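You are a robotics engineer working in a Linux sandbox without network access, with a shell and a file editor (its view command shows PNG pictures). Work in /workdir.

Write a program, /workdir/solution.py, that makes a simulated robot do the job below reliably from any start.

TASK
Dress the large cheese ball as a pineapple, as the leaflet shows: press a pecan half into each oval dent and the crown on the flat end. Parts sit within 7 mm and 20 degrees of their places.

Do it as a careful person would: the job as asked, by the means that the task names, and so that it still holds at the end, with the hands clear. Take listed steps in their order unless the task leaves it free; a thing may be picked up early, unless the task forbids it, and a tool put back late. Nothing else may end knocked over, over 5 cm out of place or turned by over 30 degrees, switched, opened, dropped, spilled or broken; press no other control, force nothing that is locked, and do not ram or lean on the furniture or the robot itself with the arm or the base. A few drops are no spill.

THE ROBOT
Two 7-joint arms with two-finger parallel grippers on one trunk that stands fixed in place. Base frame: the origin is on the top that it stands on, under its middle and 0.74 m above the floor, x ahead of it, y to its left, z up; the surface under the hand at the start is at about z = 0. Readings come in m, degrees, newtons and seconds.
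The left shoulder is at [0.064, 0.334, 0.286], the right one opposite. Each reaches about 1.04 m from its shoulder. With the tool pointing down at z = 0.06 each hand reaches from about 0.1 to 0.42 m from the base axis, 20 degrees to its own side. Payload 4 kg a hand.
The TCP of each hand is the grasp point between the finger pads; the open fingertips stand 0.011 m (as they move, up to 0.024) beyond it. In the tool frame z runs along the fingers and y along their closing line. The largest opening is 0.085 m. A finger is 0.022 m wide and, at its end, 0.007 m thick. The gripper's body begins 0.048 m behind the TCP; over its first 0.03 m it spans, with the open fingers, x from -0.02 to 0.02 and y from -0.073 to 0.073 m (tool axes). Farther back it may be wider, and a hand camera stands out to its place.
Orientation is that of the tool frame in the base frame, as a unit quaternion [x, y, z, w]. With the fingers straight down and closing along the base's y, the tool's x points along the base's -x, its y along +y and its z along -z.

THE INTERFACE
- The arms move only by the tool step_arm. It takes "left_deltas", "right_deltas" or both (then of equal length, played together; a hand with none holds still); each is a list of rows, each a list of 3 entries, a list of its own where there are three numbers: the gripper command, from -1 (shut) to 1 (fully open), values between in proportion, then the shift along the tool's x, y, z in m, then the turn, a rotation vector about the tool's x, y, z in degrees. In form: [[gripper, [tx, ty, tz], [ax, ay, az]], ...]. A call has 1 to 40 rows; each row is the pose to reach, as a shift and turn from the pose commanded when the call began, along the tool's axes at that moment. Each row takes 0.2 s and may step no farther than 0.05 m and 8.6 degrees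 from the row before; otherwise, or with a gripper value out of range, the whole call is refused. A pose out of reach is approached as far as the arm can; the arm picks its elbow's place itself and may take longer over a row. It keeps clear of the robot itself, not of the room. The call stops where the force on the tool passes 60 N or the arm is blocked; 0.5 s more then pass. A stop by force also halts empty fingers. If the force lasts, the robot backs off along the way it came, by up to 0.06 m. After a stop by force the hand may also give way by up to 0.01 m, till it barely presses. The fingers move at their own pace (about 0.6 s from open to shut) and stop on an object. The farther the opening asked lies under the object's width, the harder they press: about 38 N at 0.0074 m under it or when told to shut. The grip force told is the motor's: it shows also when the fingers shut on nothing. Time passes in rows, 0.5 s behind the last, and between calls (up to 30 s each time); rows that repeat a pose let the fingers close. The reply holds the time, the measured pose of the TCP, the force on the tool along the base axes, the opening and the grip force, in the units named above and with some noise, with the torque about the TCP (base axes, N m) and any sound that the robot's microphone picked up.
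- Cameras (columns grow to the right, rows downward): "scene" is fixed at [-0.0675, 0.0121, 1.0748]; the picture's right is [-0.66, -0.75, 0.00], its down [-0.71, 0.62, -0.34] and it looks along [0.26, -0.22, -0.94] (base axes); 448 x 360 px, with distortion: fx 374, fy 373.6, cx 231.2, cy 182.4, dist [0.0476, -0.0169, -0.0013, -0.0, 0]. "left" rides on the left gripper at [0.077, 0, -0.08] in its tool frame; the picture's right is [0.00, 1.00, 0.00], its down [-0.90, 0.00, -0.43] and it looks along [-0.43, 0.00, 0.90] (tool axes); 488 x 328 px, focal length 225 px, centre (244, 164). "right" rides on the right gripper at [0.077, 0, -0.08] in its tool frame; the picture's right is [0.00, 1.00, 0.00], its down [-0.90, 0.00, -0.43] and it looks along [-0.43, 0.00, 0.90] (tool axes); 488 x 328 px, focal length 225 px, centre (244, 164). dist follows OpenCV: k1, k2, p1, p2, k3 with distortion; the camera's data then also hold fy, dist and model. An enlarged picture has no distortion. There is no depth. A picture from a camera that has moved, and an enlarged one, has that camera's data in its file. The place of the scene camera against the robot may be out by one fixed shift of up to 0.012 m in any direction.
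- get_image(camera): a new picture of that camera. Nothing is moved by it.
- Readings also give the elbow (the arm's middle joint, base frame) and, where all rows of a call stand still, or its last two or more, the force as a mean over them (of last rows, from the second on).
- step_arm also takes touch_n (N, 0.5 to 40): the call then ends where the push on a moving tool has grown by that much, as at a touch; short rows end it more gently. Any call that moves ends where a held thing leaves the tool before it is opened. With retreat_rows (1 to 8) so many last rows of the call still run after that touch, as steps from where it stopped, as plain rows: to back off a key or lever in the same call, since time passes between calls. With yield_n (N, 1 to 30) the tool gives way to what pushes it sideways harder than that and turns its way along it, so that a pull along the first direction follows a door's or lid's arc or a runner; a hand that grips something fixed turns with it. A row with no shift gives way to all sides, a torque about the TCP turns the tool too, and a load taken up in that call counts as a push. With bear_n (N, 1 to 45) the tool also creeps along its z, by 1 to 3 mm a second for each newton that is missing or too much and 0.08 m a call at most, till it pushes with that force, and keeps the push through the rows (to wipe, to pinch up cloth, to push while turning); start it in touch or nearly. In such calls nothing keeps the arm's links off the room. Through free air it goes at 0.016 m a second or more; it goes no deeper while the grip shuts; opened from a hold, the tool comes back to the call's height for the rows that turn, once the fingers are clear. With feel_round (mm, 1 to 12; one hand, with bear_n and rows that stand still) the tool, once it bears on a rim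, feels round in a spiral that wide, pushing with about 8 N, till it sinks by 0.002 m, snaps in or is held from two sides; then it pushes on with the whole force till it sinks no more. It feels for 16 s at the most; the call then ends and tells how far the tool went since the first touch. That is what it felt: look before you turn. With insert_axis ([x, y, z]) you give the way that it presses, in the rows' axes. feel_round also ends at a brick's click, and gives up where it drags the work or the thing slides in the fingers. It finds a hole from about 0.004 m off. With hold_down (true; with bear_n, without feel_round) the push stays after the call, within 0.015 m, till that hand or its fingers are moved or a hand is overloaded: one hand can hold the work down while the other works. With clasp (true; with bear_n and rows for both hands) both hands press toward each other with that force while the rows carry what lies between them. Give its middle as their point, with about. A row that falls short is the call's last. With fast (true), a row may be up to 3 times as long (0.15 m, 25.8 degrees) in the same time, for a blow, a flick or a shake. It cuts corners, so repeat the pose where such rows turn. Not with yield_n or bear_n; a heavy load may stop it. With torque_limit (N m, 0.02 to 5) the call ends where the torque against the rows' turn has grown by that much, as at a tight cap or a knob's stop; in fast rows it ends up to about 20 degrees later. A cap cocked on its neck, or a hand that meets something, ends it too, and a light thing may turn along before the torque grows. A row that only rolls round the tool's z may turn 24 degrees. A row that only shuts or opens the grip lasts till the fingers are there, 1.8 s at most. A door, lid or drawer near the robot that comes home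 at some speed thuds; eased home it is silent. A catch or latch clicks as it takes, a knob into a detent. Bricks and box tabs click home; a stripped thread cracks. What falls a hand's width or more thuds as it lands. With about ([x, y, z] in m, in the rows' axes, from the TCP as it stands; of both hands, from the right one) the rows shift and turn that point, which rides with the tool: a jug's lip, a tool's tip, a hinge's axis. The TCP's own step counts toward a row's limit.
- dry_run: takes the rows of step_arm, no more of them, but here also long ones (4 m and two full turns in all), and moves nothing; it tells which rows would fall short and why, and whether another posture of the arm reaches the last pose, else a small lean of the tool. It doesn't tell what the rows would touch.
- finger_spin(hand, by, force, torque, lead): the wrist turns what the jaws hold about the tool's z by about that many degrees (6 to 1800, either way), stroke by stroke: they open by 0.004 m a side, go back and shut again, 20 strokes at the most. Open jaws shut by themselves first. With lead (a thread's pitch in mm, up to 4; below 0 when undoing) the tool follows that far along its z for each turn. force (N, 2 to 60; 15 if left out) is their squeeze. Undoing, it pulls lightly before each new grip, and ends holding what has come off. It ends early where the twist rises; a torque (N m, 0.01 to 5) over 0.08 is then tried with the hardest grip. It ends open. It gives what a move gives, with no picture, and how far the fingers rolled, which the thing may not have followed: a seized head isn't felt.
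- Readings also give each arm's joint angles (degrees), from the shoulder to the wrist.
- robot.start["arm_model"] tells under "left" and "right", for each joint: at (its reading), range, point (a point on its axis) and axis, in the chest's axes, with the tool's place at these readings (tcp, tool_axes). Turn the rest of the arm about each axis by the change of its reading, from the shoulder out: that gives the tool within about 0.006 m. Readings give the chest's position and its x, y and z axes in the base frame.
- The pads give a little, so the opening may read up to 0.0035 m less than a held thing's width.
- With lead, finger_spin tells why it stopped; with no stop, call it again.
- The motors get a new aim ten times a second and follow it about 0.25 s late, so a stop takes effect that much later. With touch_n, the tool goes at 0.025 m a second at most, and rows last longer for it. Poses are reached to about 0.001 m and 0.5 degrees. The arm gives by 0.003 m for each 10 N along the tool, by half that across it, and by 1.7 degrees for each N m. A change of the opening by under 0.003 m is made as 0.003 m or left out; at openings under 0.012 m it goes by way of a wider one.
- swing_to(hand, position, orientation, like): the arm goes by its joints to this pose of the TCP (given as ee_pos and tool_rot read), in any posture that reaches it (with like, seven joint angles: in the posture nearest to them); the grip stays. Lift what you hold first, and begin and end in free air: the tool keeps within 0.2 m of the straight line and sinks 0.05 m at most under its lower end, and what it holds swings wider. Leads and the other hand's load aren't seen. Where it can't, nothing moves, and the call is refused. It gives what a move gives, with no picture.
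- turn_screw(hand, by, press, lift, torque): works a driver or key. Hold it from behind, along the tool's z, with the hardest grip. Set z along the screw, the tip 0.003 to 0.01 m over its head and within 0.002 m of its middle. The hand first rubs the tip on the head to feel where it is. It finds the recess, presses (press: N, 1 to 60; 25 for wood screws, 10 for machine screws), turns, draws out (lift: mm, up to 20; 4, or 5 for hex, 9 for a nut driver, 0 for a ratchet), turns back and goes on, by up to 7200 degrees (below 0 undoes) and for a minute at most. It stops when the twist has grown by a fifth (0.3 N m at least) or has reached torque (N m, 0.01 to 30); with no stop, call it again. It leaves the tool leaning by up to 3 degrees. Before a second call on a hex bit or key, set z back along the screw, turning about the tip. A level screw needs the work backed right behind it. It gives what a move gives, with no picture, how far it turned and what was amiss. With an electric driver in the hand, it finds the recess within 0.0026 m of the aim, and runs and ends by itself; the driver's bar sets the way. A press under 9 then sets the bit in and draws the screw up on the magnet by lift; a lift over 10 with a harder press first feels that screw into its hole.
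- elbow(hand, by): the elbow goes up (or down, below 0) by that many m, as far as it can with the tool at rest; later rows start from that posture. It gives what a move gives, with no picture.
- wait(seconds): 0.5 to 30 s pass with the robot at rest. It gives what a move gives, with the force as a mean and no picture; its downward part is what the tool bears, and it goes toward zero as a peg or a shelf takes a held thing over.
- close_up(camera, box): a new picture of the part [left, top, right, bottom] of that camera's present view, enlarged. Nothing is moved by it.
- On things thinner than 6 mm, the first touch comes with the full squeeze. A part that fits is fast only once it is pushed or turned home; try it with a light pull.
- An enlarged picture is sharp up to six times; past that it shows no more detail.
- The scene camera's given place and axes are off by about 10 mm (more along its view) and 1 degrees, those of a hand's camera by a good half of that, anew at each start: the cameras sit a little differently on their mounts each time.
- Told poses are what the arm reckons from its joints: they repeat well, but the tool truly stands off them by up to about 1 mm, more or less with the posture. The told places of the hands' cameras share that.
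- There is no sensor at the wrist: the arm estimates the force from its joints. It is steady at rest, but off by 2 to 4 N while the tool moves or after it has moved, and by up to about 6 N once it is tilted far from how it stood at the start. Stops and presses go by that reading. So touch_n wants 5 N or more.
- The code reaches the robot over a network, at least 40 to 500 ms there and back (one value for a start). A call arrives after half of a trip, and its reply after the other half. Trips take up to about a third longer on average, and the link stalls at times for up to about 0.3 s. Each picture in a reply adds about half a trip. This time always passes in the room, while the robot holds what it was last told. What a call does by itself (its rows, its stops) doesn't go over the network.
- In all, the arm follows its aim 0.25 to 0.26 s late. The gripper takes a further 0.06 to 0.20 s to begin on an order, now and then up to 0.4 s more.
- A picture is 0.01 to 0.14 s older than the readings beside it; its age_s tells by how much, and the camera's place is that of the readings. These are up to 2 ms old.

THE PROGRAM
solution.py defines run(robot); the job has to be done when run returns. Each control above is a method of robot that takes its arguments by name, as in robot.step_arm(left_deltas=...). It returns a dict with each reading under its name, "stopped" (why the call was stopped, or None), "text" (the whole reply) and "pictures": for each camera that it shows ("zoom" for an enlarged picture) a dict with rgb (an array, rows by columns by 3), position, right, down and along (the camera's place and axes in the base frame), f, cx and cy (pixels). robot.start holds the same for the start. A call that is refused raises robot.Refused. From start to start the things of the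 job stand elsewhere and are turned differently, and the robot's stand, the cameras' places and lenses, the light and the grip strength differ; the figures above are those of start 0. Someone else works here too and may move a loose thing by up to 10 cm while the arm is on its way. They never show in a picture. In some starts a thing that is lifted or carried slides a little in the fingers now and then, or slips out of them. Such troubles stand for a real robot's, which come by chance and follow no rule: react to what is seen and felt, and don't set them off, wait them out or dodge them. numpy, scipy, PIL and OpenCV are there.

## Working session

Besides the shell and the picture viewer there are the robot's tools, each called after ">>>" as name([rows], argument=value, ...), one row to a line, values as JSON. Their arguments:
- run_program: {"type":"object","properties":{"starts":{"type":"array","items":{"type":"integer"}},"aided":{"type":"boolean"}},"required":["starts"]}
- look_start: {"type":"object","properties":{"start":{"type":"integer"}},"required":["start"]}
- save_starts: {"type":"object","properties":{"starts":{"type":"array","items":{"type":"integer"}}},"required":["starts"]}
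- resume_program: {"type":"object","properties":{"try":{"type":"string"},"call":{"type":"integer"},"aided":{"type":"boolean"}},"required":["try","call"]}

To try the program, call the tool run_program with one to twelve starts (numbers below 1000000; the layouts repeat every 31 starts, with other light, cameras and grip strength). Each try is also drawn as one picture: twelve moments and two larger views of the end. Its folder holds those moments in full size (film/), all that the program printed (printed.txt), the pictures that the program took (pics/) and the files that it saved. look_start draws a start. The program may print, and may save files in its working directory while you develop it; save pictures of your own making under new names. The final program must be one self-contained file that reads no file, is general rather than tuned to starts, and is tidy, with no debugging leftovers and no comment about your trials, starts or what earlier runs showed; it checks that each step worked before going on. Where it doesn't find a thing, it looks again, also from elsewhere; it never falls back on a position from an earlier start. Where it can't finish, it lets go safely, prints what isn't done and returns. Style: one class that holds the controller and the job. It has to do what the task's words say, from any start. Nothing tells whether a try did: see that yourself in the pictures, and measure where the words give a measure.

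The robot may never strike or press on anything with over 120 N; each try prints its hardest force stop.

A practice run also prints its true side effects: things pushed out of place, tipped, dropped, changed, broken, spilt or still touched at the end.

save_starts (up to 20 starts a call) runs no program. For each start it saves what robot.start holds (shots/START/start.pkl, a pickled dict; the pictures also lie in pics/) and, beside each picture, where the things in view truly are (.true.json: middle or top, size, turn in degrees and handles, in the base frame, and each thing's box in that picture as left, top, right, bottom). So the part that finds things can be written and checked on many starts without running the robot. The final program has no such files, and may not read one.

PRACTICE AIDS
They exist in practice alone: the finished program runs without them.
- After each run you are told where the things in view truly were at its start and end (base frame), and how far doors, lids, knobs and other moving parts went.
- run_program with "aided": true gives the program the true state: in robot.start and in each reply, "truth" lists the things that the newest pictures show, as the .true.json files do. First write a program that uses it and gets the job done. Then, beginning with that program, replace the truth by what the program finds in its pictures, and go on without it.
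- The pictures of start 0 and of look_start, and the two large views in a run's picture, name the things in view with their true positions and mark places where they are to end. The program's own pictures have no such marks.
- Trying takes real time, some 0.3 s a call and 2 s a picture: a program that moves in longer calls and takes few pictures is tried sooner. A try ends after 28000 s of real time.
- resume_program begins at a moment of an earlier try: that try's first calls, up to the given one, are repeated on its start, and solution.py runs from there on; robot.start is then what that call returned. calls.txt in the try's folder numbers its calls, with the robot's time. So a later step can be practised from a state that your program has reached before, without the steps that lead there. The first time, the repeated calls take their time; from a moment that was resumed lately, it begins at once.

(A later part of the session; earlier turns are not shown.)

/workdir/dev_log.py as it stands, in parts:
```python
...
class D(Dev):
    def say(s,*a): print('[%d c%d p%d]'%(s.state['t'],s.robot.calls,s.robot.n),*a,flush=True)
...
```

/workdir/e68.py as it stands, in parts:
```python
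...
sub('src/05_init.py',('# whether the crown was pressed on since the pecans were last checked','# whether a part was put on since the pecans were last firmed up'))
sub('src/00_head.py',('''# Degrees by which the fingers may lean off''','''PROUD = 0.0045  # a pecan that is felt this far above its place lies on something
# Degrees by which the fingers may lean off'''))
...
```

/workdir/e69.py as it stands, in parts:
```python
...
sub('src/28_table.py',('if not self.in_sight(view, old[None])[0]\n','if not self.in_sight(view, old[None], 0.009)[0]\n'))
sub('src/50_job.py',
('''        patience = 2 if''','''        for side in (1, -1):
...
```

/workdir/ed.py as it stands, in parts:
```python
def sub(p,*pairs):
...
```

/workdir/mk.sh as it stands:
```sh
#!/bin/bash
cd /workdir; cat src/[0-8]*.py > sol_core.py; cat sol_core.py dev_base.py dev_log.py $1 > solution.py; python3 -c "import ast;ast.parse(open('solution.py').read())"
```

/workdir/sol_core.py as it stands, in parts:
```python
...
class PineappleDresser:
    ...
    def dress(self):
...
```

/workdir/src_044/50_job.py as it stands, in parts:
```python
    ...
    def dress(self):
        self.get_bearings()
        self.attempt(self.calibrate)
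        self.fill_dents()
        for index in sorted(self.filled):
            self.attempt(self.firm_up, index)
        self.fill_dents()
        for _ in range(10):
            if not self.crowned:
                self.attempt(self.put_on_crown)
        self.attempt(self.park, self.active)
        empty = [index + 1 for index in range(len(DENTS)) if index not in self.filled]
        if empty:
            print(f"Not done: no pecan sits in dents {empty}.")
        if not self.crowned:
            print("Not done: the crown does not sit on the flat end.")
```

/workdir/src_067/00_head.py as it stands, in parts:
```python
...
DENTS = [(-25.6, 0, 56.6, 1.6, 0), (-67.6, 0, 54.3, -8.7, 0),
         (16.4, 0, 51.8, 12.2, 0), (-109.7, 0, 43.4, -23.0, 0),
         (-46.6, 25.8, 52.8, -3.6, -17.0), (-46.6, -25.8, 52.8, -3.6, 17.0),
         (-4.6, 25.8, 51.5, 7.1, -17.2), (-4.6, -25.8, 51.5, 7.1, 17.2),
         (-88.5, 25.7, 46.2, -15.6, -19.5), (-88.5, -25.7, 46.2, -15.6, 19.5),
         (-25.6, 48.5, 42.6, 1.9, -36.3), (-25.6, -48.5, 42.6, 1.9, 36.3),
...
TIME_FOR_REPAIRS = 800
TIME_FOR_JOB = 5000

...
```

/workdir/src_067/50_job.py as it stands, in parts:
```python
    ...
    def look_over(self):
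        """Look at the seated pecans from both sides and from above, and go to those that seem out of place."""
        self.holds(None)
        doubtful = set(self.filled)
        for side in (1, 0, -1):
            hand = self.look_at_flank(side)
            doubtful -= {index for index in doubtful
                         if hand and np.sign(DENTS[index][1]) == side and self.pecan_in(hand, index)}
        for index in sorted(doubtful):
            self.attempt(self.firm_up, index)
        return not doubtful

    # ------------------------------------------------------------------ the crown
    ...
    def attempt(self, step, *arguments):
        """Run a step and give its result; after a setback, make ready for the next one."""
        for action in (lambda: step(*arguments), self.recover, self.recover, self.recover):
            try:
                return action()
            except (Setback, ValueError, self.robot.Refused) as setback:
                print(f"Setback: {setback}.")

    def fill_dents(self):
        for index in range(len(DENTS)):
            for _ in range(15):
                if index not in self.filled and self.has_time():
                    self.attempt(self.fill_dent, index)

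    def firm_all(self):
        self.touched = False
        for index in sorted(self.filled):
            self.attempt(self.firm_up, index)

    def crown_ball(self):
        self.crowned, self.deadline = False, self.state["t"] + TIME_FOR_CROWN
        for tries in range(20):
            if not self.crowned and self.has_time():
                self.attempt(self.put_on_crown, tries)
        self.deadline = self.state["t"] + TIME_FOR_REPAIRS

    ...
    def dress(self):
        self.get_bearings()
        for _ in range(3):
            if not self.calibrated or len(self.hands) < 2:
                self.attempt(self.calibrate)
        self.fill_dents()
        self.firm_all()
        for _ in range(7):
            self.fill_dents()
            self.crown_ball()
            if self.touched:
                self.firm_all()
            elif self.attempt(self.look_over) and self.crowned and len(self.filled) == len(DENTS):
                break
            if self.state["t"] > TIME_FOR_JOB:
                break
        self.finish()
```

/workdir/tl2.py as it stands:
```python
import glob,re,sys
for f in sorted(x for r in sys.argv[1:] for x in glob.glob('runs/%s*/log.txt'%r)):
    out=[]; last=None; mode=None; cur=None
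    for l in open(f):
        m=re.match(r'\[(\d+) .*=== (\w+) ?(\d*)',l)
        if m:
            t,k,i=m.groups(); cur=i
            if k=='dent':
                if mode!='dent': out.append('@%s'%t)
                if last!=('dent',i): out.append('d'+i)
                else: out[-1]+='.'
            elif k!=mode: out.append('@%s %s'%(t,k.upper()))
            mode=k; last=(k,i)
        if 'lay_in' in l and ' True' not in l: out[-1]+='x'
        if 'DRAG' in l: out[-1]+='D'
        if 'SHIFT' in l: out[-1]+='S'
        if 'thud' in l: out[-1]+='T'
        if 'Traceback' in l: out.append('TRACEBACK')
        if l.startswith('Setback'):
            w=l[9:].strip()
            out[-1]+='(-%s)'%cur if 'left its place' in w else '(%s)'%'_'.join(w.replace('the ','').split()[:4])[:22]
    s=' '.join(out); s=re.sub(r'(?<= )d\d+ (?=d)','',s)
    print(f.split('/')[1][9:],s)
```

```bash
cd /workdir; for s in 31 32 33 34 35 36 37 38 39 40 41 42; do echo "S$s"; grep -B1 -E "   in 7 " runs/067_start$s/log.txt | grep -E "press|in 7" | sed -E 's/ c[0-9]+ p[0-9]+//; s/mis.*TRUE/T/; s/yaw -?[0-9]+//g; s/tilt.*//; s/ +/ /g' | awk '/press/{n=split($0,a," "); printf "   %s tap %s h%s lean%s %s %s %s\n",a[1],a[3],a[4],a[6],a[n-2],a[n-1],a[n]; next} {print}' | grep -v "True err.*XX" | awk '/tap/{print; skip=1; next} skip{skip=0; next} {print}' | cut -c1-100; done
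```

```text
S31
[835] lay_in 7 True [1.5 0.3] [ 1.5 -0.2] w 0.02
[839] in 7 True err [ 0.5 -0.5 0. ] T err [-0. 1. -0.] 
   [856] tap left h0.1 lean0 0.1:3.1 0.1:3.1 0.1:5.6
[1738] in 7 True err [-0.8 -1.7 0. ] T err [1. 0. 0.] 
   [1756] tap left h0.4 lean0 0.4:3.2 0.4:3.7 0.4:5.3
[2287] in 7 True err [-0.9 -1.7 0. ] T err [1. 0. 0.] 
   [2304] tap left h0.3 lean0 0.4:2.2 0.4:3.6 0.3:5.8
[2545] in 7 True err [ 0.9 -0.8 0. ] T err [1. 0. 0.] 
S32
[675] lay_in 7 True [-0.9 0.8] [-0.7 0.4] w 0.0201
[679] in 7 True err [0.4 0.3 0. ] T err [0. 0. 0.] 
   [693] tap left h0.4 lean0 0.5:2.9 0.5:3.1 0.4:5.4
[1389] in 7 False TRUE err [-19. -28. -5.] 
[1734] lay_in 7 True [1.4 0.1] [1.2 0.1] w 0.0201
[1737] in 7 True err [-0. -0.2 0. ] T err [ 0. -1. -0.] 
   [1752] tap left h0.2 lean0 0.2:3.4 0.2:3.5 0.2:5.7
[2018] in 7 True err [0.3 0.3 0. ] T err [ 1. -0. -1.] 
   [2034] tap left h0.3 lean0 0.3:1.5 0.3:2.8 0.3:3.6
[2256] in 7 True err [ 2. -0.7 0. ] T err [ 0. -0. -1.] 
S33
[791] lay_in 7 True [ 0.3 -0.4] [ 0.5 -0.4] w 0.0212
[796] in 7 True err [-0.9 -0.8 0. ] T err [-1. 0. 0.] 
   [815] tap left h-0.2 lean0 -0.1:1.0 -0.2:3.7 -0.2:6.4
[1757] in 7 True err [-0.1 0.8 0. ] T err [-1. -1. 0.] 
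   [1776] tap right h-0.2 lean0 -0.1:2.8 -0.1:2.7 -0.2:6.7
[2512] in 7 True err [0. 0.9 0. ] T err [-1. 0. 0.] 
   [2529] tap right h0.0 lean0 0.6:-0.4 0.0:1.9 0.0:4.1
S34
[835] lay_in 7 True [1.3 1.5] [1.2 1.5] w 0.0201
[838] in 7 True err [0. 1.1 0. ] T err [ 0. 1. -0.] 
   [853] tap left h0.4 lean0 0.5:3.5 0.5:3.5 0.4:5.1
[1791] in 7 True err [-0.7 0.9 0. ] T err [ 0. 1. -0.] 
   [1806] tap left h0.6 lean0 0.6:3.0 0.6:3.2 0.6:5.0
[2243] in 7 True err [-0.9 1.2 0. ] T err [ 0. 1. -0.] 
   [2258] tap left h0.3 lean0 0.3:3.4 0.2:3.6 0.3:5.2
[2478] in 7 True err [-0. 1.5 0. ] T err [ 0. 1. -0.] 
S35
[716] lay_in 7 True [ 1.2 -0.4] [ 1.4 -0.2] w 0.0201
[720] in 7 True err [ 0. -0.1 0. ] T err [-1. 0. 0.] 
   [734] tap left h0.5 lean0 0.5:-0.8 0.5:2.5 0.5:4.2
[1738] in 7 True err [ 0.5 -1.5 0. ] T err [-1. 0. 0.] 
   [1753] tap left h0.7 lean0 0.7:2.6 0.7:3.7 0.7:5.4
[2230] in 7 True err [-0.6 -0.7 0. ] T err [-1. 0. 0.] 
   [2244] tap left h0.5 lean0 0.6:0.9 0.6:2.8 0.5:5.0
[2769] in 7 True err [ 0.4 -1.7 0. ] T err [-1. 1. -0.] 
   [2784] tap left h0.6 lean0 0.7:1.5 0.6:3.0 0.6:2.9
S36
[582] lay_in 7 True [-1.4 -0.5] [-1.2 -0.7] w 0.0204
[586] in 7 True err [ 1. -0.9 0. ] T err [-1. 0. 0.] 
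   [597] tap right h2.4 lean12 2.5:4.9 2.5:4.4 2.4:7.2
[1279] in 7 True err [ 0.5 -1. 0. ] T err [-1. 0. 0.] 
   [1291] tap right h2.1 lean12 2.4:2.9 2.3:5.0 2.1:7.6
[1800] in 7 True err [ 0.4 -1.4 0. ] T err [ 0. -1. 0.] 
   [1809] tap right h2.4 lean12 2.7:1.1 2.5:2.6 2.4:5.8
[1988] in 7 True err [ 0.3 -1.4 0. ] T err [ 0. -1. 0.] 
S37
[561] lay_in 7 True [ 1.4 -0.7] [ 1.9 -1. ] w 0.0213
[565] in 7 True err [ 0.4 -1.2 0. ] T err [1. 0. 0.] 
   [581] tap left h0.2 lean0 0.2:5.0 0.2:5.1 0.2:6.4
[1419] in 7 False TRUE err [22. 26. -5.] 
[1756] lay_in 7 True [-0.4 -0.4] [-1.1 -0.6] w 0.0213
[1760] in 7 True err [ 0.3 -0.8 0. ] T err [-0. 0. 0.] 
   [1775] tap left h0.2 lean0 0.3:2.1 0.2:3.7 0.2:4.3
[2177] in 7 True err [-1.2 -1.1 0. ] T err [-0. 0. 0.] 
   [2193] tap left h0.2 lean0 0.3:3.3 0.3:3.2 0.2:5.3
[2411] in 7 True err [-0.2 -1.9 0. ] T err [-0. 0. 0.] 
S38
[642] lay_in 7 True [ 2.2 -0.4] [ 2.3 -0.5] w 0.0208
[646] in 7 True err [ 1.3 -0.3 0. ] T err [-0. -1. 1.] 
   [663] tap left h0.4 lean0 0.5:4.2 0.4:4.3 0.4:6.3
[1557] in 7 False TRUE err [22. 27. -5.] 
[1952] lay_in 7 True [ 0.8 -0.2] [ 0.8 -0.4] w 0.0208
[1957] in 7 True err [-0.6 -0.3 0. ] T err [-0. 0. 0.] 
   [1973] tap left h0.3 lean0 0.5:2.3 0.4:2.8 0.3:4.5
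[2254] in 7 True err [-0.6 -0.8 -0. ] T err [-1. 0. 0.] 
   [2270] tap left h0.4 lean0 0.4:3.0 0.5:3.5 0.4:5.7
[2507] in 7 False err [ 3.1 -8.1 0. ] T err [ 2. -7. -0.] 
[2523] in 7 False err [ 2.6 -7.9 0. ] T err [ 2. -7. -0.] 
[2608] lay_in 7 True [ 0.8 -0.8] [ 0.8 -0.6] w 0.0204
[2612] in 7 True err [-0.1 -0.9 0. ] T err [-1. 0. 0.] 
   [2628] tap left h0.4 lean0 0.5:2.3 0.4:3.9 0.4:4.8
[2836] in 7 False err [ 3.2 -9.3 0. ] T err [ 2. -8. -0.] 
S39
[683] lay_in 7 True [-1.1 -0.8] [-1. -1.5] w 0.0209
[688] in 7 True err [ 0.3 -1.6 0. ] T err [-1. -0. 0.] 
   [706] tap left h0.3 lean0 0.3:3.9 0.3:3.9 0.3:5.5
[1554] in 7 True err [-1.9 -0.4 0. ] T err [-2. -0. 0.] 
   [1573] tap left h-0.0 lean0 0.0:3.5 0.0:5.0 -0.0:6.6
[2146] in 7 True err [ 0.4 -1. 0. ] T err [-2. -0. 0.] 
   [2163] tap left h0.3 lean0 0.4:2.7 0.3:4.2 0.3:5.4
[2386] in 7 True err [ 0.4 -2.2 0. ] T err [-2. -0. 0.] 
[2449] in 7 True err [ 1.3 -2.1 0. ] T err [-2. -0. 0.] 
[2512] in 7 True err [ 1. -2.1 0. ] T err [-2. -0. 0.] 
[2575] in 7 True err [ 1.1 -1.8 0. ] T err [-2. -0. 0.] 
S40
[827] lay_in 7 True [-0.9 -1. ] [-0.9 -1.1] w 0.0211
[833] in 7 True err [ 0.3 -1.1 0. ] T err [ 0. -1. -0.] 
   [851] tap left h-0.3 lean0 -0.2:1.7 -0.3:3.3 -0.3:5.3
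[1943] in 7 True err [-0.3 -0.7 0. ] T err [ 1. -1. -0.] 
   [1964] tap left h-0.2 lean0 -0.2:2.9 -0.2:2.8 -0.2:4.7
[2512] in 7 True err [-0.4 -1. 0. ] T err [ 1. -0. -1.] 
   [2531] tap left h-0.2 lean0 -0.2:0.4 -0.2:2.6 -0.2:4.4
S41
[906] lay_in 7 True [ 1.1 -0.5] [ 1.2 -0.8] w 0.0211
[911] in 7 True err [ 2.4 -1.1 0. ] T err [0. 0. 0.] 
   [931] tap right h-0.1 lean0 0.1:0.8 0.1:3.9 -0.1:8.8
[1892] in 7 True err [0. 0.7 0. ] T err [0. 0. 0.] 
   [1912] tap left h-0.4 lean0 -0.4:2.9 -0.4:3.0 -0.4:4.3
[2441] in 7 True err [ 1.8 -0.1 0. ] T err [0. 0. 0.] 
   [2460] tap right h-0.3 lean0 0.1:-1.1 -0.2:2.0 -0.3:5.5
S42
[649] lay_in 7 True [-1.1 -0.6] [-1.4 -1. ] w 0.0208
[653] in 7 True err [-0.3 -0.9 0. ] T err [-2. -1. 0.] 
   [669] tap right h0.1 lean0 0.1:3.8 0.1:3.5 0.1:6.1
[1705] in 7 False TRUE err [21. 25. -5.] 
[1958] lay_in 7 True [1.6 0.2] [1.6 0.1] w 0.0198
[1963] in 7 True err [ 0. -0.1 0. ] T err [ 0. 1. -0.] 
   [1979] tap left h0.3 lean0 0.3:2.7 0.3:3.0 0.3:5.7
[2364] in 7 True err [ 0.3 -0.4 0. ] T err [ 0. 1. -0.] 
   [2378] tap right h0.2 lean0 1.2:0.5 0.3:2.0 0.2:5.0
[2599] in 7 True err [2.8 0.8 0. ] T err [ 0. 1. -0.] 
```

```bash
cd /workdir; ls runs/067_start31 | grep -v '^v[0-9]' ; cat runs/067_start31/printed.txt | head -30; ls runs/067_start31/film; df -h . | tail -1; ls runs | tail -14; python3 - <<'E'
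from ed import sub
sub('src/50_job.py',
('''        """Look at the seated pecans from both sides and from above, and go to those that seem out of place."""
''','''        """Look at the pecans from both sides and from above, and go to those that seem out of place.

        Tells whether all are seated.
        """
'''),
('''        return not doubtful
''','''        return len(self.filled) == len(DENTS)
'''),
('''        for _ in range(7):
            self.fill_dents()
            self.crown_ball()
            if self.touched:
                self.firm_all()
            elif self.attempt(self.look_over) and self.crowned and len(self.filled) == len(DENTS):
                break
            if self.state["t"] > TIME_FOR_JOB:
                break
''','''        for _ in range(10):
            self.fill_dents()
            self.crown_ball()
            if self.touched and self.state["t"] < TIME_FOR_FIRMING:
                self.firm_all()
            elif self.attempt(self.look_over) and self.crowned or self.state["t"] > TIME_FOR_JOB:
                break
'''))
sub('src/00_head.py',('TIME_FOR_JOB = 5000','TIME_FOR_FIRMING = 3000\nTIME_FOR_JOB = 5000'))
E
sed -n '/def dress/,$p' src/50_job.py
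```

```text
calls.txt
film
film.png
log.txt
pics
printed.txt
solution.py
filled 14 crowned True t 2553.4 2/0 3/0 1/0 2/1 1/0 1/0 1/0 1/0 2/0 2/0 3/1 1/1 3/0 2/0 crown (array([-1.,  3., 49.]), 60)
00_0s.png
01_82s.png
02_131s.png
03_259s.png
04_501s.png
05_692s.png
06_946s.png
07_1170s.png
08_1597s.png
09_2178s.png
10_2414s.png
11_2554s.png
/dev/vda        252G   20G   62G  24% /
066_start28
066_start29
067_start31
067_start32
067_start33
067_start34
067_start35
067_start36
067_start37
067_start38
067_start39
067_start40
067_start41
067_start42
    def dress(self):
        self.get_bearings()
        for _ in range(3):
            if not self.calibrated or len(self.hands) < 2:
                self.attempt(self.calibrate)
        self.fill_dents()
        self.firm_all()
        for _ in range(10):
            self.fill_dents()
            self.crown_ball()
            if self.touched and self.state["t"] < TIME_FOR_FIRMING:
                self.firm_all()
            elif self.attempt(self.look_over) and self.crowned or self.state["t"] > TIME_FOR_JOB:
                break
        self.finish()
```

```bash
cd /workdir; cat > dev19.py <<'E'
def run(robot):
    so=sys.stdout; sys.stdout=open('log.txt','w'); t0=time.time(); d=D(robot)
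    global TIME_FOR_JOB
    TIME_FOR_JOB=3700
    ht=d.has_time; d.has_time=lambda: ht() and d.state['t']<3900
    try: d.dress()
    except Exception: traceback.print_exc(file=sys.stdout); traceback.print_exc(file=so)
    d.say('end real',time.time()-t0,'cpu',time.process_time()); sys.stdout.close(); sys.stdout=so
    print('filled',len(d.filled),'crowned',d.crowned,'t',d.state['t'])
E
./mk.sh dev19.py; cp -r src src_068; python3 -m pyflakes sol_core.py 2>/dev/null
```

```text
(no output)
```

>>> run_program(starts=[100,101,102,103,104,105,106,107,108,109,110,111])

```text
start 100: the program ran to its end; ended at 2814 s after 1862 calls; force stops 0; side effects: none; picture: runs/068_start100/film.png
truly, at the start (base frame, m): large cheese ball middle [0.349, -0.163, 0.029], turned -92.0 degrees; pecan half middle [0.276, 0.054, 0.005], turned -166.0 degrees; pecan half middle [0.305, -0.439, 0.013], turned 132.0 degrees; pecan half middle [0.216, 0.265, 0.011], turned 68.0 degrees; pecan half middle [0.375, 0.169, 0.005], turned -169.0 degrees; pecan half middle [0.202, -0.298, 0.005], turned -137.0 degrees; pecan half middle [0.122, -0.088, 0.005], turned 76.0 degrees; pecan half middle [0.224, -0.565, 0.013], turned -7.0 degrees; pecan half middle [0.436, 0.052, 0.005], turned 96.0 degrees; pecan half middle [0.342, -0.532, 0.013], turned -66.0 degrees; pecan half middle [0.229, 0.18, 0.013], turned 70.0 degrees; pecan half middle [0.243, -0.638, 0.005], turned 17.0 degrees; pecan half middle [0.271, 0.253, 0.013], turned 171.0 degrees; pecan half middle [0.426, -0.458, 0.005], turned 149.0 degrees; pineapple crown middle [0.446, -0.564, 0.05], turned -98.0 degrees; leaflet middle [0.586, -0.045, 0.133], turned -92.0 degrees
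truly, at the end (base frame, m): large cheese ball middle [0.347, -0.161, 0.029], turned -92.0 degrees; pecan half middle [0.402, -0.095, 0.042], turned -86.0 degrees; pecan half middle [0.401, -0.138, 0.045], turned -93.0 degrees; pecan half middle [0.296, -0.132, 0.046], turned 89.0 degrees; pecan half middle [0.298, -0.089, 0.042], turned 82.0 degrees; pecan half middle [0.321, -0.112, 0.057], turned -92.0 degrees; pecan half middle [0.323, -0.07, 0.051], turned 83.0 degrees; pecan half middle [0.377, -0.072, 0.051], turned 93.0 degrees; pecan half middle [0.35, -0.048, 0.047], turned 88.0 degrees; pecan half middle [0.375, -0.115, 0.057], turned 89.0 degrees; pecan half middle [0.35, -0.092, 0.059], turned 88.0 degrees; pecan half middle [0.346, -0.178, 0.056], turned 89.0 degrees; pecan half middle [0.374, -0.159, 0.055], turned 86.0 degrees; pineapple crown middle [0.342, -0.263, 0.051], turned 48.0 degrees; pecan board middle [0.29, -0.48, 0.004], turned -90.0 degrees
filled 14 crowned True t 2814.0

start 101: the program ran to its end; ended at 2967 s after 1906 calls; force stops 0; side effects: none; picture: runs/068_start101/film.png
truly, at the start (base frame, m): large cheese ball middle [0.342, -0.159, 0.029], turned -80.0 degrees; pecan half middle [0.297, 0.227, 0.013], turned 7.0 degrees; pecan half middle [0.456, -0.453, 0.005], turned 12.0 degrees; pecan half middle [0.484, 0.12, 0.005], turned -171.0 degrees; pecan half middle [0.111, -0.452, 0.005], turned -10.0 degrees; pecan half middle [0.384, 0.179, 0.005], turned -64.0 degrees; pecan half middle [0.272, -0.404, 0.013], turned 164.0 degrees; pecan half middle [0.364, 0.335, 0.005], turned -164.0 degrees; pecan half middle [0.236, -0.667, 0.005], turned -172.0 degrees; pecan half middle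 [0.527, 0.226, 0.005], turned -5.0 degrees; pecan half middle [0.446, -0.4, 0.005], turned 71.0 degrees; pecan half middle [0.281, -0.593, 0.009], turned 2.0 degrees; pecan half middle [0.2, -0.553, 0.013], turned -136.0 degrees; pineapple crown middle [0.383, -0.475, 0.05], turned -56.0 degrees; leaflet middle [0.598, -0.176, 0.133], turned -90.0 degrees; pecan board middle [0.235, -0.493, 0.004], turned -90.0 degrees
truly, at the end (base frame, m): large cheese ball middle [0.342, -0.158, 0.029], turned -80.0 degrees; pecan half middle [0.331, -0.091, 0.059], turned -80.0 degrees; pecan half middle [0.286, -0.142, 0.045], turned -79.0 degrees; pecan half middle [0.361, -0.108, 0.057], turned 101.0 degrees; pecan half middle [0.39, -0.124, 0.045], turned 99.0 degrees; pecan half middle [0.324, -0.048, 0.048], turned -81.0 degrees; pecan half middle [0.383, -0.083, 0.042], turned -74.0 degrees; pecan half middle [0.345, -0.175, 0.056], turned -80.0 degrees; pecan half middle [0.307, -0.116, 0.057], turned 99.0 degrees; pecan half middle [0.338, -0.131, 0.061], turned -80.0 degrees; pecan half middle [0.279, -0.101, 0.042], turned -86.0 degrees; pecan half middle [0.354, -0.065, 0.05], turned -75.0 degrees; pecan half middle [0.314, -0.159, 0.055], turned 102.0 degrees; pecan half middle [0.3, -0.074, 0.051], turned -85.0 degrees; pecan half middle [0.368, -0.149, 0.056], turned -82.0 degrees; pineapple crown middle [0.36, -0.258, 0.052], turned 51.0 degrees
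filled 14 crowned True t 2967.2

start 102: the program ran to its end; ended at 2449 s after 1479 calls; force stops 0; side effects: none; picture: runs/068_start102/film.png
truly, at the start (base frame, m): large cheese ball middle [0.275, -0.21, 0.029], turned -90.0 degrees; pecan half middle [0.113, -0.148, 0.005], turned 123.0 degrees; pecan half middle [0.058, -0.533, 0.005], turned -80.0 degrees; pecan half middle [0.119, -0.202, 0.005], turned 125.0 degrees; pecan half middle [0.258, -0.618, 0.011], turned -137.0 degrees; pecan half middle [0.344, 0.048, 0.005], turned 76.0 degrees; pecan half middle [0.132, -0.577, 0.005], turned 143.0 degrees; pecan half middle [0.079, 0.191, 0.005], turned -92.0 degrees; pecan half middle [-0.02, -0.307, 0.005], turned -64.0 degrees; pecan half middle [0.051, -0.152, 0.005], turned 89.0 degrees; pecan half middle [0.289, -0.681, 0.005], turned 25.0 degrees; pecan half middle [0.249, 0.06, 0.013], turned -146.0 degrees; pecan half middle [0.047, -0.205, 0.005], turned 161.0 degrees; pecan half middle [0.462, 0.037, 0.005], turned 8.0 degrees; pecan half middle [0.184, -0.452, 0.013], turned 79.0 degrees; pineapple crown middle [0.391, -0.575, 0.05], turned 20.0 degrees
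truly, at the end (base frame, m): large cheese ball middle [0.274, -0.209, 0.029], turned -90.0 degrees; pecan half middle [0.302, -0.205, 0.055], turned -92.0 degrees; pecan half middle [0.222, -0.141, 0.043], turned 84.0 degrees; pecan half middle [0.247, -0.205, 0.056], turned 92.0 degrees; pecan half middle [0.302, -0.119, 0.051], turned -85.0 degrees; pecan half middle [0.302, -0.162, 0.057], turned 91.0 degrees; pecan half middle [0.222, -0.184, 0.046], turned -88.0 degrees; pecan half middle [0.274, -0.183, 0.061], turned 90.0 degrees; pecan half middle [0.327, -0.141, 0.041], turned 96.0 degrees; pecan half middle [0.327, -0.183, 0.045], turned 88.0 degrees; pecan half middle [0.275, -0.139, 0.059], turned 90.0 degrees; pecan half middle [0.275, -0.096, 0.048], turned -90.0 degrees; pecan half middle [0.247, -0.161, 0.057], turned 89.0 degrees; pecan half middle [0.274, -0.225, 0.056], turned -90.0 degrees; pecan half middle [0.248, -0.118, 0.051], turned -95.0 degrees; pineapple crown middle [0.275, -0.311, 0.051], turned -24.0 degrees
filled 14 crowned True t 2449.3

start 103: the program ran to its end; ended at 2598 s after 1733 calls; force stops 0; side effects: none; picture: runs/068_start103/film.png
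truly, at the start (base frame, m): large cheese ball middle [0.361, -0.084, 0.029], turned -46.0 degrees; pecan half middle [-0.093, 0.1, 0.005], turned -39.0 degrees; pecan half middle [0.708, -0.132, 0.005], turned 125.0 degrees; pecan half middle [0.284, -0.23, 0.005], turned -95.0 degrees; pecan half middle [0.321, -0.49, 0.005], turned 110.0 degrees; pecan half middle [0.277, 0.179, 0.005], turned -38.0 degrees; pecan half middle [0.37, -0.469, 0.005], turned 127.0 degrees; pecan half middle [0.13, -0.156, 0.005], turned 63.0 degrees; pecan half middle [0.612, -0.461, 0.009], turned 50.0 degrees; pecan half middle [0.082, -0.04, 0.005], turned 146.0 degrees; pecan half middle [0.731, -0.286, 0.005], turned -161.0 degrees; pecan half middle [0.05, 0.181, 0.013], turned 160.0 degrees; pecan half middle [0.594, -0.308, 0.013], turned -15.0 degrees; pecan half middle [0.15, 0.032, 0.013], turned -5.0 degrees; pecan half middle [0.236, -0.37, 0.005], turned -71.0 degrees; pineapple crown middle [0.617, -0.234, 0.05], turned -167.0 degrees
truly, at the end (base frame, m): large cheese ball middle [0.36, -0.083, 0.029], turned -46.0 degrees; pecan half middle [0.312, -0.033, 0.059], turned -46.0 degrees; pecan half middle [0.304, -0.101, 0.045], turned 135.0 degrees; pecan half middle [0.277, -0.037, 0.05], turned 129.0 degrees; pecan half middle [0.372, -0.096, 0.056], turned 134.0 degrees; pecan half middle [0.306, -0.068, 0.057], turned -47.0 degrees; pecan half middle [0.281, -0.002, 0.047], turned -47.0 degrees; pecan half middle [0.317, 0.0, 0.051], turned 139.0 degrees; pecan half middle [0.337, -0.099, 0.055], turned 136.0 degrees; pecan half middle [0.351, 0.002, 0.042], turned 140.0 degrees; pecan half middle [0.38, -0.029, 0.045], turned -47.0 degrees; pecan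 half middle [0.34, -0.063, 0.061], turned 134.0 degrees; pecan half middle [0.349, -0.027, 0.056], turned -45.0 degrees; pecan half middle [0.376, -0.062, 0.056], turned -48.0 degrees; pecan half middle [0.275, -0.071, 0.042], turned -52.0 degrees; pineapple crown middle [0.431, -0.157, 0.051], turned 179.0 degrees
filled 14 crowned True t 2598.3

start 104: the program ran to its end; ended at 2032 s after 1407 calls; force stops 0; side effects: none; picture: runs/068_start104/film.png
truly, at the start (base frame, m): large cheese ball middle [0.383, -0.127, 0.029], turned -90.0 degrees; pecan half middle [0.218, -0.129, 0.005], turned -164.0 degrees; pecan half middle [0.208, -0.21, 0.005], turned 5.0 degrees; pecan half middle [0.196, 0.012, 0.005], turned 155.0 degrees; pecan half middle [0.279, -0.506, 0.009], turned 179.0 degrees; pecan half middle [0.33, 0.183, 0.013], turned 165.0 degrees; pecan half middle [0.508, -0.397, 0.005], turned 84.0 degrees; pecan half middle [0.355, 0.388, 0.005], turned -66.0 degrees; pecan half middle [0.142, -0.028, 0.005], turned -149.0 degrees; pecan half middle [0.173, -0.457, 0.005], turned -59.0 degrees; pecan half middle [0.512, -0.34, 0.005], turned -101.0 degrees; pecan half middle [0.482, 0.172, 0.005], turned -146.0 degrees; pecan half middle [0.337, -0.463, 0.013], turned 4.0 degrees; pineapple crown middle [0.591, -0.397, 0.05], turned 101.0 degrees; leaflet middle [0.61, -0.087, 0.133], turned -92.0 degrees; pecan board middle [0.379, -0.454, 0.004], turned -101.0 degrees
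truly, at the end (base frame, m): large cheese ball middle [0.381, -0.127, 0.029], turned -90.0 degrees; pecan half middle [0.33, -0.102, 0.046], turned 91.0 degrees; pecan half middle [0.356, -0.036, 0.051], turned -95.0 degrees; pecan half middle [0.41, -0.035, 0.05], turned -85.0 degrees; pecan half middle [0.409, -0.079, 0.057], turned -90.0 degrees; pecan half middle [0.381, -0.101, 0.061], turned 90.0 degrees; pecan half middle [0.382, -0.013, 0.047], turned 89.0 degrees; pecan half middle [0.355, -0.122, 0.056], turned -88.0 degrees; pecan half middle [0.382, -0.056, 0.059], turned 90.0 degrees; pecan half middle [0.435, -0.057, 0.041], turned -85.0 degrees; pecan half middle [0.33, -0.058, 0.043], turned -96.0 degrees; pecan half middle [0.414, -0.124, 0.054], turned -93.0 degrees; pecan half middle [0.435, -0.101, 0.044], turned -91.0 degrees; pecan half middle [0.355, -0.079, 0.058], turned 89.0 degrees; pecan half middle [0.382, -0.143, 0.056], turned 90.0 degrees; pineapple crown middle [0.382, -0.228, 0.051], turned 21.0 degrees
filled 14 crowned True t 2031.8

start 105: the program ran to its end; ended at 2313 s after 1426 calls; force stops 0; side effects: none; picture: runs/068_start105/film.png
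truly, at the start (base frame, m): large cheese ball middle [0.396, -0.216, 0.029], turned -96.0 degrees; pecan half middle [0.25, 0.164, 0.013], turned 155.0 degrees; pecan half middle [0.426, -0.439, 0.009], turned -102.0 degrees; pecan half middle [0.335, 0.076, 0.013], turned -50.0 degrees; pecan half middle [0.329, -0.702, 0.005], turned -10.0 degrees; pecan half middle [0.186, -0.067, 0.005], turned 175.0 degrees; pecan half middle [0.159, -0.238, 0.005], turned 111.0 degrees; pecan half middle [0.346, 0.024, 0.013], turned 116.0 degrees; pecan half middle [0.155, -0.535, 0.005], turned -24.0 degrees; pecan half middle [0.461, 0.058, 0.005], turned 94.0 degrees; pecan half middle [0.214, -0.303, 0.005], turned 67.0 degrees; pecan half middle [0.225, 0.258, 0.005], turned 94.0 degrees; pecan half middle [0.165, -0.616, 0.005], turned -25.0 degrees; pecan half middle [0.392, 0.147, 0.005], turned 172.0 degrees; pecan half middle [0.25, -0.523, 0.009], turned -138.0 degrees; pineapple crown middle [0.577, -0.489, 0.05], turned 108.0 degrees
truly, at the end (base frame, m): large cheese ball middle [0.395, -0.216, 0.029], turned -97.0 degrees; pecan half middle [0.398, -0.19, 0.061], turned 83.0 degrees; pecan half middle [0.45, -0.197, 0.045], turned -98.0 degrees; pecan half middle [0.373, -0.166, 0.057], turned -98.0 degrees; pecan half middle [0.393, -0.232, 0.056], turned 83.0 degrees; pecan half middle [0.368, -0.207, 0.056], turned -95.0 degrees; pecan half middle [0.379, -0.121, 0.05], turned 78.0 degrees; pecan half middle [0.434, -0.126, 0.05], turned 88.0 degrees; pecan half middle [0.351, -0.14, 0.042], turned -103.0 degrees; pecan half middle [0.422, -0.215, 0.056], turned 81.0 degrees; pecan half middle [0.455, -0.154, 0.042], turned -91.0 degrees; pecan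 half middle [0.403, -0.147, 0.059], turned 83.0 degrees; pecan half middle [0.409, -0.104, 0.048], turned 83.0 degrees; pecan half middle [0.427, -0.173, 0.058], turned 84.0 degrees; pecan half middle [0.346, -0.184, 0.046], turned -95.0 degrees; pineapple crown middle [0.385, -0.317, 0.051], turned 111.0 degrees
filled 14 crowned True t 2312.9

start 106: the program ran to its end; ended at 2432 s after 1494 calls; force stops 0; side effects: none; picture: runs/068_start106/film.png
truly, at the start (base frame, m): large cheese ball middle [0.326, -0.184, 0.029], turned -145.0 degrees; pecan half middle [0.224, 0.013, 0.005], turned -96.0 degrees; pecan half middle [0.684, -0.318, 0.005], turned 87.0 degrees; pecan half middle [0.304, 0.079, 0.005], turned -12.0 degrees; pecan half middle [0.522, -0.351, 0.013], turned -60.0 degrees; pecan half middle [0.175, -0.012, 0.005], turned 11.0 degrees; pecan half middle [0.365, -0.397, 0.005], turned -118.0 degrees; pecan half middle [-0.098, 0.107, 0.005], turned 176.0 degrees; pecan half middle [0.415, -0.556, 0.005], turned 123.0 degrees; pecan half middle [0.269, 0.184, 0.005], turned -174.0 degrees; pecan half middle [0.336, -0.439, 0.005], turned -154.0 degrees; pecan half middle [0.055, -0.122, 0.005], turned -126.0 degrees; pecan half middle [0.452, -0.514, 0.005], turned -152.0 degrees; pecan half middle [0.042, 0.167, 0.013], turned -176.0 degrees; pecan half middle [0.597, -0.229, 0.005], turned -11.0 degrees; pineapple crown middle [0.679, -0.164, 0.05], turned 127.0 degrees
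truly, at the end (base frame, m): large cheese ball middle [0.328, -0.182, 0.029], turned -145.0 degrees; pecan half middle [0.38, -0.209, 0.045], turned -146.0 degrees; pecan half middle [0.385, -0.141, 0.059], turned 35.0 degrees; pecan half middle [0.351, -0.131, 0.057], turned 34.0 degrees; pecan half middle [0.316, -0.157, 0.056], turned -143.0 degrees; pecan half middle [0.386, -0.107, 0.05], turned 30.0 degrees; pecan half middle [0.354, -0.099, 0.042], turned 30.0 degrees; pecan half middle [0.415, -0.185, 0.042], turned 42.0 degrees; pecan half middle [0.316, -0.191, 0.056], turned -145.0 degrees; pecan half middle [0.35, -0.167, 0.061], turned 35.0 degrees; pecan half middle [0.418, -0.151, 0.05], turned -139.0 degrees; pecan half middle [0.384, -0.176, 0.057], turned 36.0 degrees; pecan half middle [0.421, -0.116, 0.047], turned -144.0 degrees; pecan half middle [0.319, -0.124, 0.045], turned -143.0 degrees; pecan half middle [0.348, -0.201, 0.056], turned 33.0 degrees; pineapple crown middle [0.245, -0.241, 0.051], turned -86.0 degrees
filled 14 crowned True t 2432.0

start 107: the program ran to its end; ended at 2016 s after 1366 calls; force stops 0; side effects: none; picture: runs/068_start107/film.png
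truly, at the start (base frame, m): large cheese ball middle [0.401, -0.231, 0.029], turned -89.0 degrees; pecan half middle [0.193, -0.153, 0.005], turned -12.0 degrees; pecan half middle [0.247, -0.282, 0.005], turned -18.0 degrees; pecan half middle [0.257, -0.097, 0.005], turned -130.0 degrees; pecan half middle [0.471, -0.455, 0.005], turned 40.0 degrees; pecan half middle [0.48, 0.021, 0.005], turned -71.0 degrees; pecan half middle [0.337, -0.491, 0.013], turned 165.0 degrees; pecan half middle [0.34, 0.181, 0.01], turned 52.0 degrees; pecan half middle [0.615, -0.51, 0.005], turned -28.0 degrees; pecan half middle [0.22, 0.03, 0.013], turned 30.0 degrees; pecan half middle [0.34, 0.272, 0.005], turned -150.0 degrees; pecan half middle [0.311, 0.118, 0.013], turned -131.0 degrees; pecan half middle [0.399, -0.621, 0.013], turned -178.0 degrees; pineapple crown middle [0.551, -0.449, 0.05], turned -80.0 degrees; pecan board middle [0.345, -0.542, 0.004], turned -89.0 degrees; leaflet middle [0.632, -0.175, 0.133], turned -95.0 degrees
truly, at the end (base frame, m): large cheese ball middle [0.4, -0.23, 0.029], turned -89.0 degrees; pecan half middle [0.427, -0.137, 0.05], turned 96.0 degrees; pecan half middle [0.348, -0.206, 0.045], turned -88.0 degrees; pecan half middle [0.373, -0.14, 0.051], turned -95.0 degrees; pecan half middle [0.453, -0.204, 0.045], turned 89.0 degrees; pecan half middle [0.373, -0.226, 0.056], turned -87.0 degrees; pecan half middle [0.428, -0.224, 0.056], turned -91.0 degrees; pecan half middle [0.372, -0.183, 0.057], turned 90.0 degrees; pecan half middle [0.399, -0.118, 0.048], turned -90.0 degrees; pecan half middle [0.427, -0.183, 0.057], turned -88.0 degrees; pecan half middle [0.348, -0.162, 0.043], turned -95.0 degrees; pecan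 half middle [0.4, -0.202, 0.061], turned -89.0 degrees; pecan half middle [0.453, -0.16, 0.041], turned -84.0 degrees; pecan half middle [0.4, -0.16, 0.059], turned -90.0 degrees; pecan half middle [0.401, -0.247, 0.056], turned -89.0 degrees; pineapple crown middle [0.402, -0.331, 0.053], turned -95.0 degrees
filled 14 crowned True t 2015.5

start 108: the program ran to its end; ended at 3927 s after 2018 calls; force stops 0; side effects: none; picture: runs/068_start108/film.png
truly, at the start (base frame, m): large cheese ball middle [0.313, -0.174, 0.029], turned -89.0 degrees; pecan half middle [0.287, 0.242, 0.011], turned 69.0 degrees; pecan half middle [0.165, -0.31, 0.005], turned 81.0 degrees; pecan half middle [0.183, -0.043, 0.005], turned -86.0 degrees; pecan half middle [0.436, -0.428, 0.005], turned -36.0 degrees; pecan half middle [0.429, 0.096, 0.005], turned 106.0 degrees; pecan half middle [0.388, -0.557, 0.01], turned 98.0 degrees; pecan half middle [0.339, 0.132, 0.013], turned 13.0 degrees; pecan half middle [0.217, -0.45, 0.011], turned 26.0 degrees; pecan half middle [0.219, 0.093, 0.013], turned -4.0 degrees; pecan half middle [0.157, -0.437, 0.005], turned 38.0 degrees; pecan half middle [0.126, 0.171, 0.005], turned -30.0 degrees; pecan half middle [0.556, -0.385, 0.005], turned 18.0 degrees; pecan half middle [0.435, 0.05, 0.005], turned 4.0 degrees; pineapple crown middle [0.472, -0.522, 0.05], turned -104.0 degrees; leaflet middle [0.578, -0.1, 0.133], turned -93.0 degrees
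truly, at the end (base frame, m): large cheese ball middle [0.311, -0.174, 0.029], turned -89.0 degrees; pecan half middle [0.284, -0.127, 0.057], turned 89.0 degrees; pecan half middle [0.259, -0.149, 0.046], turned -88.0 degrees; pecan half middle [0.338, -0.125, 0.057], turned -89.0 degrees; pecan half middle [0.363, -0.149, 0.045], turned -91.0 degrees; pecan half middle [0.311, -0.189, 0.056], turned 90.0 degrees; pecan half middle [0.258, -0.106, 0.043], turned -95.0 degrees; pecan half middle [0.311, -0.104, 0.059], turned -89.0 degrees; pecan half middle [0.217, -0.45, 0.011], turned 26.0 degrees; pecan half middle [0.31, -0.061, 0.048], turned 91.0 degrees; pecan half middle [0.364, -0.105, 0.041], turned 97.0 degrees; pecan half middle [0.311, -0.147, 0.061], turned -89.0 degrees; pecan half middle [0.284, -0.083, 0.051], turned -94.0 degrees; pecan half middle [0.339, -0.083, 0.05], turned 96.0 degrees; pecan half middle [0.339, -0.169, 0.055], turned -91.0 degrees; pineapple crown middle [0.314, -0.276, 0.05], turned -168.0 degrees
filled 13 crowned True t 3927.2

start 109: the program ran to its end; ended at 3024 s after 1694 calls; force stops 0; side effects: none; picture: runs/068_start109/film.png
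truly, at the start (base frame, m): large cheese ball middle [0.375, -0.21, 0.029], turned -90.0 degrees; pecan half middle [0.512, 0.086, 0.005], turned -22.0 degrees; pecan half middle [0.156, -0.423, 0.005], turned -108.0 degrees; pecan half middle [0.3, 0.093, 0.013], turned -64.0 degrees; pecan half middle [0.113, -0.267, 0.005], turned -162.0 degrees; pecan half middle [0.455, 0.085, 0.005], turned 83.0 degrees; pecan half middle [0.234, -0.559, 0.005], turned 11.0 degrees; pecan half middle [0.22, -0.045, 0.005], turned -49.0 degrees; pecan half middle [0.347, -0.677, 0.005], turned -174.0 degrees; pecan half middle [0.424, 0.015, 0.005], turned -92.0 degrees; pecan half middle [0.18, -0.284, 0.005], turned 115.0 degrees; pecan half middle [0.203, -0.15, 0.005], turned -176.0 degrees; pecan half middle [0.329, -0.522, 0.013], turned -153.0 degrees; pecan half middle [0.36, 0.22, 0.01], turned 96.0 degrees; pecan half middle [0.508, -0.52, 0.005], turned -150.0 degrees; pineapple crown middle [0.633, -0.491, 0.05], turned 163.0 degrees
truly, at the end (base frame, m): large cheese ball middle [0.375, -0.21, 0.029], turned -90.0 degrees; pecan half middle [0.375, -0.097, 0.048], turned -90.0 degrees; pecan half middle [0.322, -0.14, 0.042], turned -96.0 degrees; pecan half middle [0.403, -0.205, 0.055], turned -92.0 degrees; pecan half middle [0.322, -0.182, 0.045], turned 91.0 degrees; pecan half middle [0.348, -0.161, 0.057], turned 89.0 degrees; pecan half middle [0.375, -0.14, 0.059], turned 90.0 degrees; pecan half middle [0.349, -0.117, 0.051], turned -96.0 degrees; pecan half middle [0.375, -0.183, 0.061], turned -90.0 degrees; pecan half middle [0.403, -0.116, 0.05], turned -85.0 degrees; pecan half middle [0.428, -0.14, 0.041], turned -85.0 degrees; pecan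 half middle [0.428, -0.184, 0.045], turned 89.0 degrees; pecan half middle [0.403, -0.162, 0.057], turned -89.0 degrees; pecan half middle [0.348, -0.204, 0.056], turned 92.0 degrees; pecan half middle [0.374, -0.226, 0.056], turned -90.0 degrees; pineapple crown middle [0.375, -0.312, 0.051], turned 19.0 degrees
filled 14 crowned True t 3024.3

start 110: the program ran to its end; ended at 1972 s after 1391 calls; force stops 1, the hardest at 60 N; side effects: none; picture: runs/068_start110/film.png
truly, at the start (base frame, m): large cheese ball middle [0.325, -0.16, 0.029], turned -90.0 degrees; pecan half middle [0.173, -0.231, 0.005], turned 87.0 degrees; pecan half middle [0.396, -0.505, 0.005], turned -88.0 degrees; pecan half middle [0.2, 0.058, 0.005], turned 6.0 degrees; pecan half middle [0.071, -0.256, 0.005], turned 95.0 degrees; pecan half middle [0.136, -0.068, 0.005], turned -170.0 degrees; pecan half middle [0.381, -0.625, 0.005], turned 89.0 degrees; pecan half middle [0.201, 0.109, 0.013], turned -53.0 degrees; pecan half middle [0.362, -0.37, 0.005], turned -179.0 degrees; pecan half middle [0.512, 0.087, 0.005], turned -30.0 degrees; pecan half middle [0.481, -0.463, 0.005], turned -29.0 degrees; pecan half middle [0.417, 0.067, 0.005], turned -157.0 degrees; pecan half middle [0.179, -0.172, 0.005], turned -148.0 degrees; pecan half middle [0.302, 0.25, 0.013], turned 2.0 degrees; pecan half middle [0.24, -0.569, 0.013], turned -7.0 degrees; pineapple crown middle [0.388, -0.436, 0.05], turned 125.0 degrees
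truly, at the end (base frame, m): large cheese ball middle [0.324, -0.159, 0.029], turned -90.0 degrees; pecan half middle [0.352, -0.069, 0.05], turned 95.0 degrees; pecan half middle [0.298, -0.068, 0.051], turned 85.0 degrees; pecan half middle [0.324, -0.046, 0.048], turned 90.0 degrees; pecan half middle [0.272, -0.134, 0.045], turned -89.0 degrees; pecan half middle [0.377, -0.092, 0.042], turned -84.0 degrees; pecan half middle [0.297, -0.111, 0.057], turned -91.0 degrees; pecan half middle [0.325, -0.176, 0.056], turned 90.0 degrees; pecan half middle [0.272, -0.091, 0.043], turned 84.0 degrees; pecan half middle [0.325, -0.089, 0.059], turned -90.0 degrees; pecan half middle [0.377, -0.132, 0.045], turned 89.0 degrees; pecan half middle [0.352, -0.112, 0.057], turned -89.0 degrees; pecan half middle [0.297, -0.154, 0.056], turned -88.0 degrees; pecan half middle [0.324, -0.133, 0.061], turned 91.0 degrees; pecan half middle [0.352, -0.154, 0.056], turned 88.0 degrees; pineapple crown middle [0.325, -0.261, 0.052], turned -157.0 degrees
filled 14 crowned True t 1972.0

start 111: the program ran to its end; ended at 2705 s after 1816 calls; force stops 0; side effects: none; picture: runs/068_start111/film.png
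truly, at the start (base frame, m): large cheese ball middle [0.375, -0.21, 0.029], turned -90.0 degrees; pecan half middle [0.329, 0.196, 0.013], turned 97.0 degrees; pecan half middle [0.46, -0.441, 0.005], turned -62.0 degrees; pecan half middle [0.216, -0.097, 0.005], turned -120.0 degrees; pecan half middle [0.249, -0.624, 0.012], turned -1.0 degrees; pecan half middle [0.264, 0.223, 0.013], turned -59.0 degrees; pecan half middle [0.608, 0.107, 0.005], turned -6.0 degrees; pecan half middle [0.519, -0.634, 0.005], turned 85.0 degrees; pecan half middle [0.491, 0.005, 0.005], turned 127.0 degrees; pecan half middle [0.507, -0.361, 0.005], turned 84.0 degrees; pecan half middle [0.47, 0.102, 0.005], turned -10.0 degrees; pecan half middle [0.402, -0.552, 0.013], turned -170.0 degrees; pecan half middle [0.313, 0.254, 0.01], turned -118.0 degrees; pecan half middle [0.182, -0.39, 0.005], turned -37.0 degrees; pineapple crown middle [0.529, -0.545, 0.05], turned -150.0 degrees; pecan board middle [0.336, -0.533, 0.004], turned -92.0 degrees
truly, at the end (base frame, m): large cheese ball middle [0.374, -0.21, 0.029], turned -90.0 degrees; pecan half middle [0.373, -0.226, 0.056], turned 90.0 degrees; pecan half middle [0.347, -0.161, 0.057], turned 88.0 degrees; pecan half middle [0.322, -0.183, 0.046], turned 91.0 degrees; pecan half middle [0.348, -0.118, 0.051], turned 84.0 degrees; pecan half middle [0.374, -0.183, 0.061], turned -90.0 degrees; pecan half middle [0.427, -0.141, 0.041], turned -84.0 degrees; pecan half middle [0.347, -0.205, 0.056], turned 92.0 degrees; pecan half middle [0.374, -0.139, 0.059], turned -90.0 degrees; pecan half middle [0.401, -0.204, 0.056], turned 88.0 degrees; pecan half middle [0.427, -0.184, 0.045], turned 89.0 degrees; pecan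 half middle [0.401, -0.161, 0.057], turned -89.0 degrees; pecan half middle [0.374, -0.097, 0.048], turned -90.0 degrees; pecan half middle [0.402, -0.118, 0.05], turned 95.0 degrees; pecan half middle [0.322, -0.14, 0.042], turned -96.0 degrees; pineapple crown middle [0.376, -0.311, 0.053], turned 101.0 degrees
filled 14 crowned True t 2705.3
```

```bash
cd /workdir; python3 tl2.py 068
```

```text
100 @55 d1. d2(it_is_not_where). d3. d8. d9x d12. d13. @1238 FIRM @1603 CROWNS @1812 FIRM(-11)(-13) @2170 d11. d13. @2370 CROWN @2399 FIRM @2763 CROWN @2796 LOOK_OVER
101 @66 d0(fingers_closed_on_noth). d6. d10...(its_shape_is_not).. d11. d12. d13(its_shape_is_not).(its_shape_is_not).(it_is_not_under).(its_shape_is_not).(it_is_not_where).(its_shape_is_not).(its_shape_is_not).(it_is_not_under).(it_is_not_under).. @2126 FIRM @2450 CROWNS @2587 FIRM @2929 CROWN @2953 LOOK_OVER
102 @59 d3. d5(its_shape_is_not). d8(it_is_not_where).... d9. d11. d12. d13.x @1574 FIRM @1945 CROWN @2031 FIRM @2408 CROWN @2432 LOOK_OVER
103 @83 d2. d5.. d11. d12. d13. @1281 FIRM @1605 CROWN @1699 FIRM @2040 CROWNS @2207 FIRM @2554 CROWN @2581 LOOK_OVER
104 @59 d0(fingers_closed_on_noth). d2.. d6. d7x d11x d12. d13. @1211 FIRM @1563 CROWN @1646 FIRM @1983 CROWN @2017 LOOK_OVER
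105 @66 d4. d5. d8x d10. d12. d13. @1303 FIRM(-2) @1714 d2 @1782 CROWN @1863 FIRM @2267 CROWN @2291 LOOK_OVER
106 @80 d11(it_slipped_out_of). d13 @1189 FIRM(-7) @1541 d7..x @1710 CROWNSS(right_hand_did_not) @2018 FIRM @2381 CROWN @2411 LOOK_OVER
107 @55 d1. d3.. d8x(left_hand_did_not). d13. @1146 FIRM @1521 CROWN @1605 FIRM @1970 CROWN @1998 LOOK_OVER
108 @63 d1. d3(it_is_not_where). d4(fingers_closed_on_noth). d7. d9(it_is_not_where). d10.(no_grip_fits_pecan.). d11. d12. d13..x @1602 FIRM(-7) @2010 d7(no_grip_fits_pecan.).(no_grip_fits_pecan.).(no_grip_fits_pecan.).(no_grip_fits_pecan.).(no_grip_fits_pecan.).(no_grip_fits_pecan.).(no_grip_fits_pecan.).(no_grip_fits_pecan.).(no_loose_pecan_is).(no_grip_fits_pecan.).(no_grip_fits_pecan.).(no_grip_fits_pecan.).(no_grip_fits_pecan.).(no_grip_fits_pecan.).(no_grip_fits_pecan.) @2865 CROWN @2965 FIRM @3347 d7(no_grip_fits_pecan.).(no_grip_fits_pecan.).(no_grip_fits_pecan.).(no_grip_fits_pecan.).(no_grip_fits_pecan.).(no_grip_fits_pecan.).(no_grip_fits_pecan.).(no_grip_fits_pecan.).(no_grip_fits_pecan.).(no_grip_fits_pecan.).(no_grip_fits_pecan.).(no_grip_fits_pecan.).(no_grip_fits_pecan.).(no_grip_fits_pecan.).(no_grip_fits_pecan.) @3605 CROWN @3644 LOOK_OVER @3656 d7(no_grip_fits_pecan.).(no_grip_fits_pecan.).(no_grip_fits_pecan.).(no_grip_fits_pecan.).(no_grip_fits_pecan.).(no_grip_fits_pecan.).(no_grip_fits_pecan.).(no_grip_fits_pecan.).(no_grip_fits_pecan.).(no_grip_fits_pecan.).(no_grip_fits_pecan.).(no_grip_fits_pecan.).(no_grip_fits_pecan.).(no_grip_fits_pecan.).(no_grip_fits_pecan.) @3867 CROWN @3905 LOOK_OVER
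109 @73 d0. d3(it_slipped_out_of). d5. d6. d8.T(it_slipped_out_of).(it_slipped_out_of)... d10..x d11.. d12. d13. @1767 FIRM(-8) @2166 d8(its_shape_is_not)..T(it_slipped_out_of).x @2456 CROWN @2545 FIRM @2953 CROWN @3000 LOOK_OVER
110 @55 d3(it_is_not_where).. d5. d7(fingers_closed_on_noth). d11(right_hand_did_not).. d12. d13 @1136 FIRM @1486 CROWN @1581 FIRM @1938 CROWN @1959 LOOK_OVER
111 @56 d1. d2. d5.. d9(it_slipped_out_of)... d12. d13. @1334 FIRM @1706 CROWN @1787 FIRM @2153 CROWNS @2281 FIRM @2647 CROWN @2688 LOOK_OVER
```

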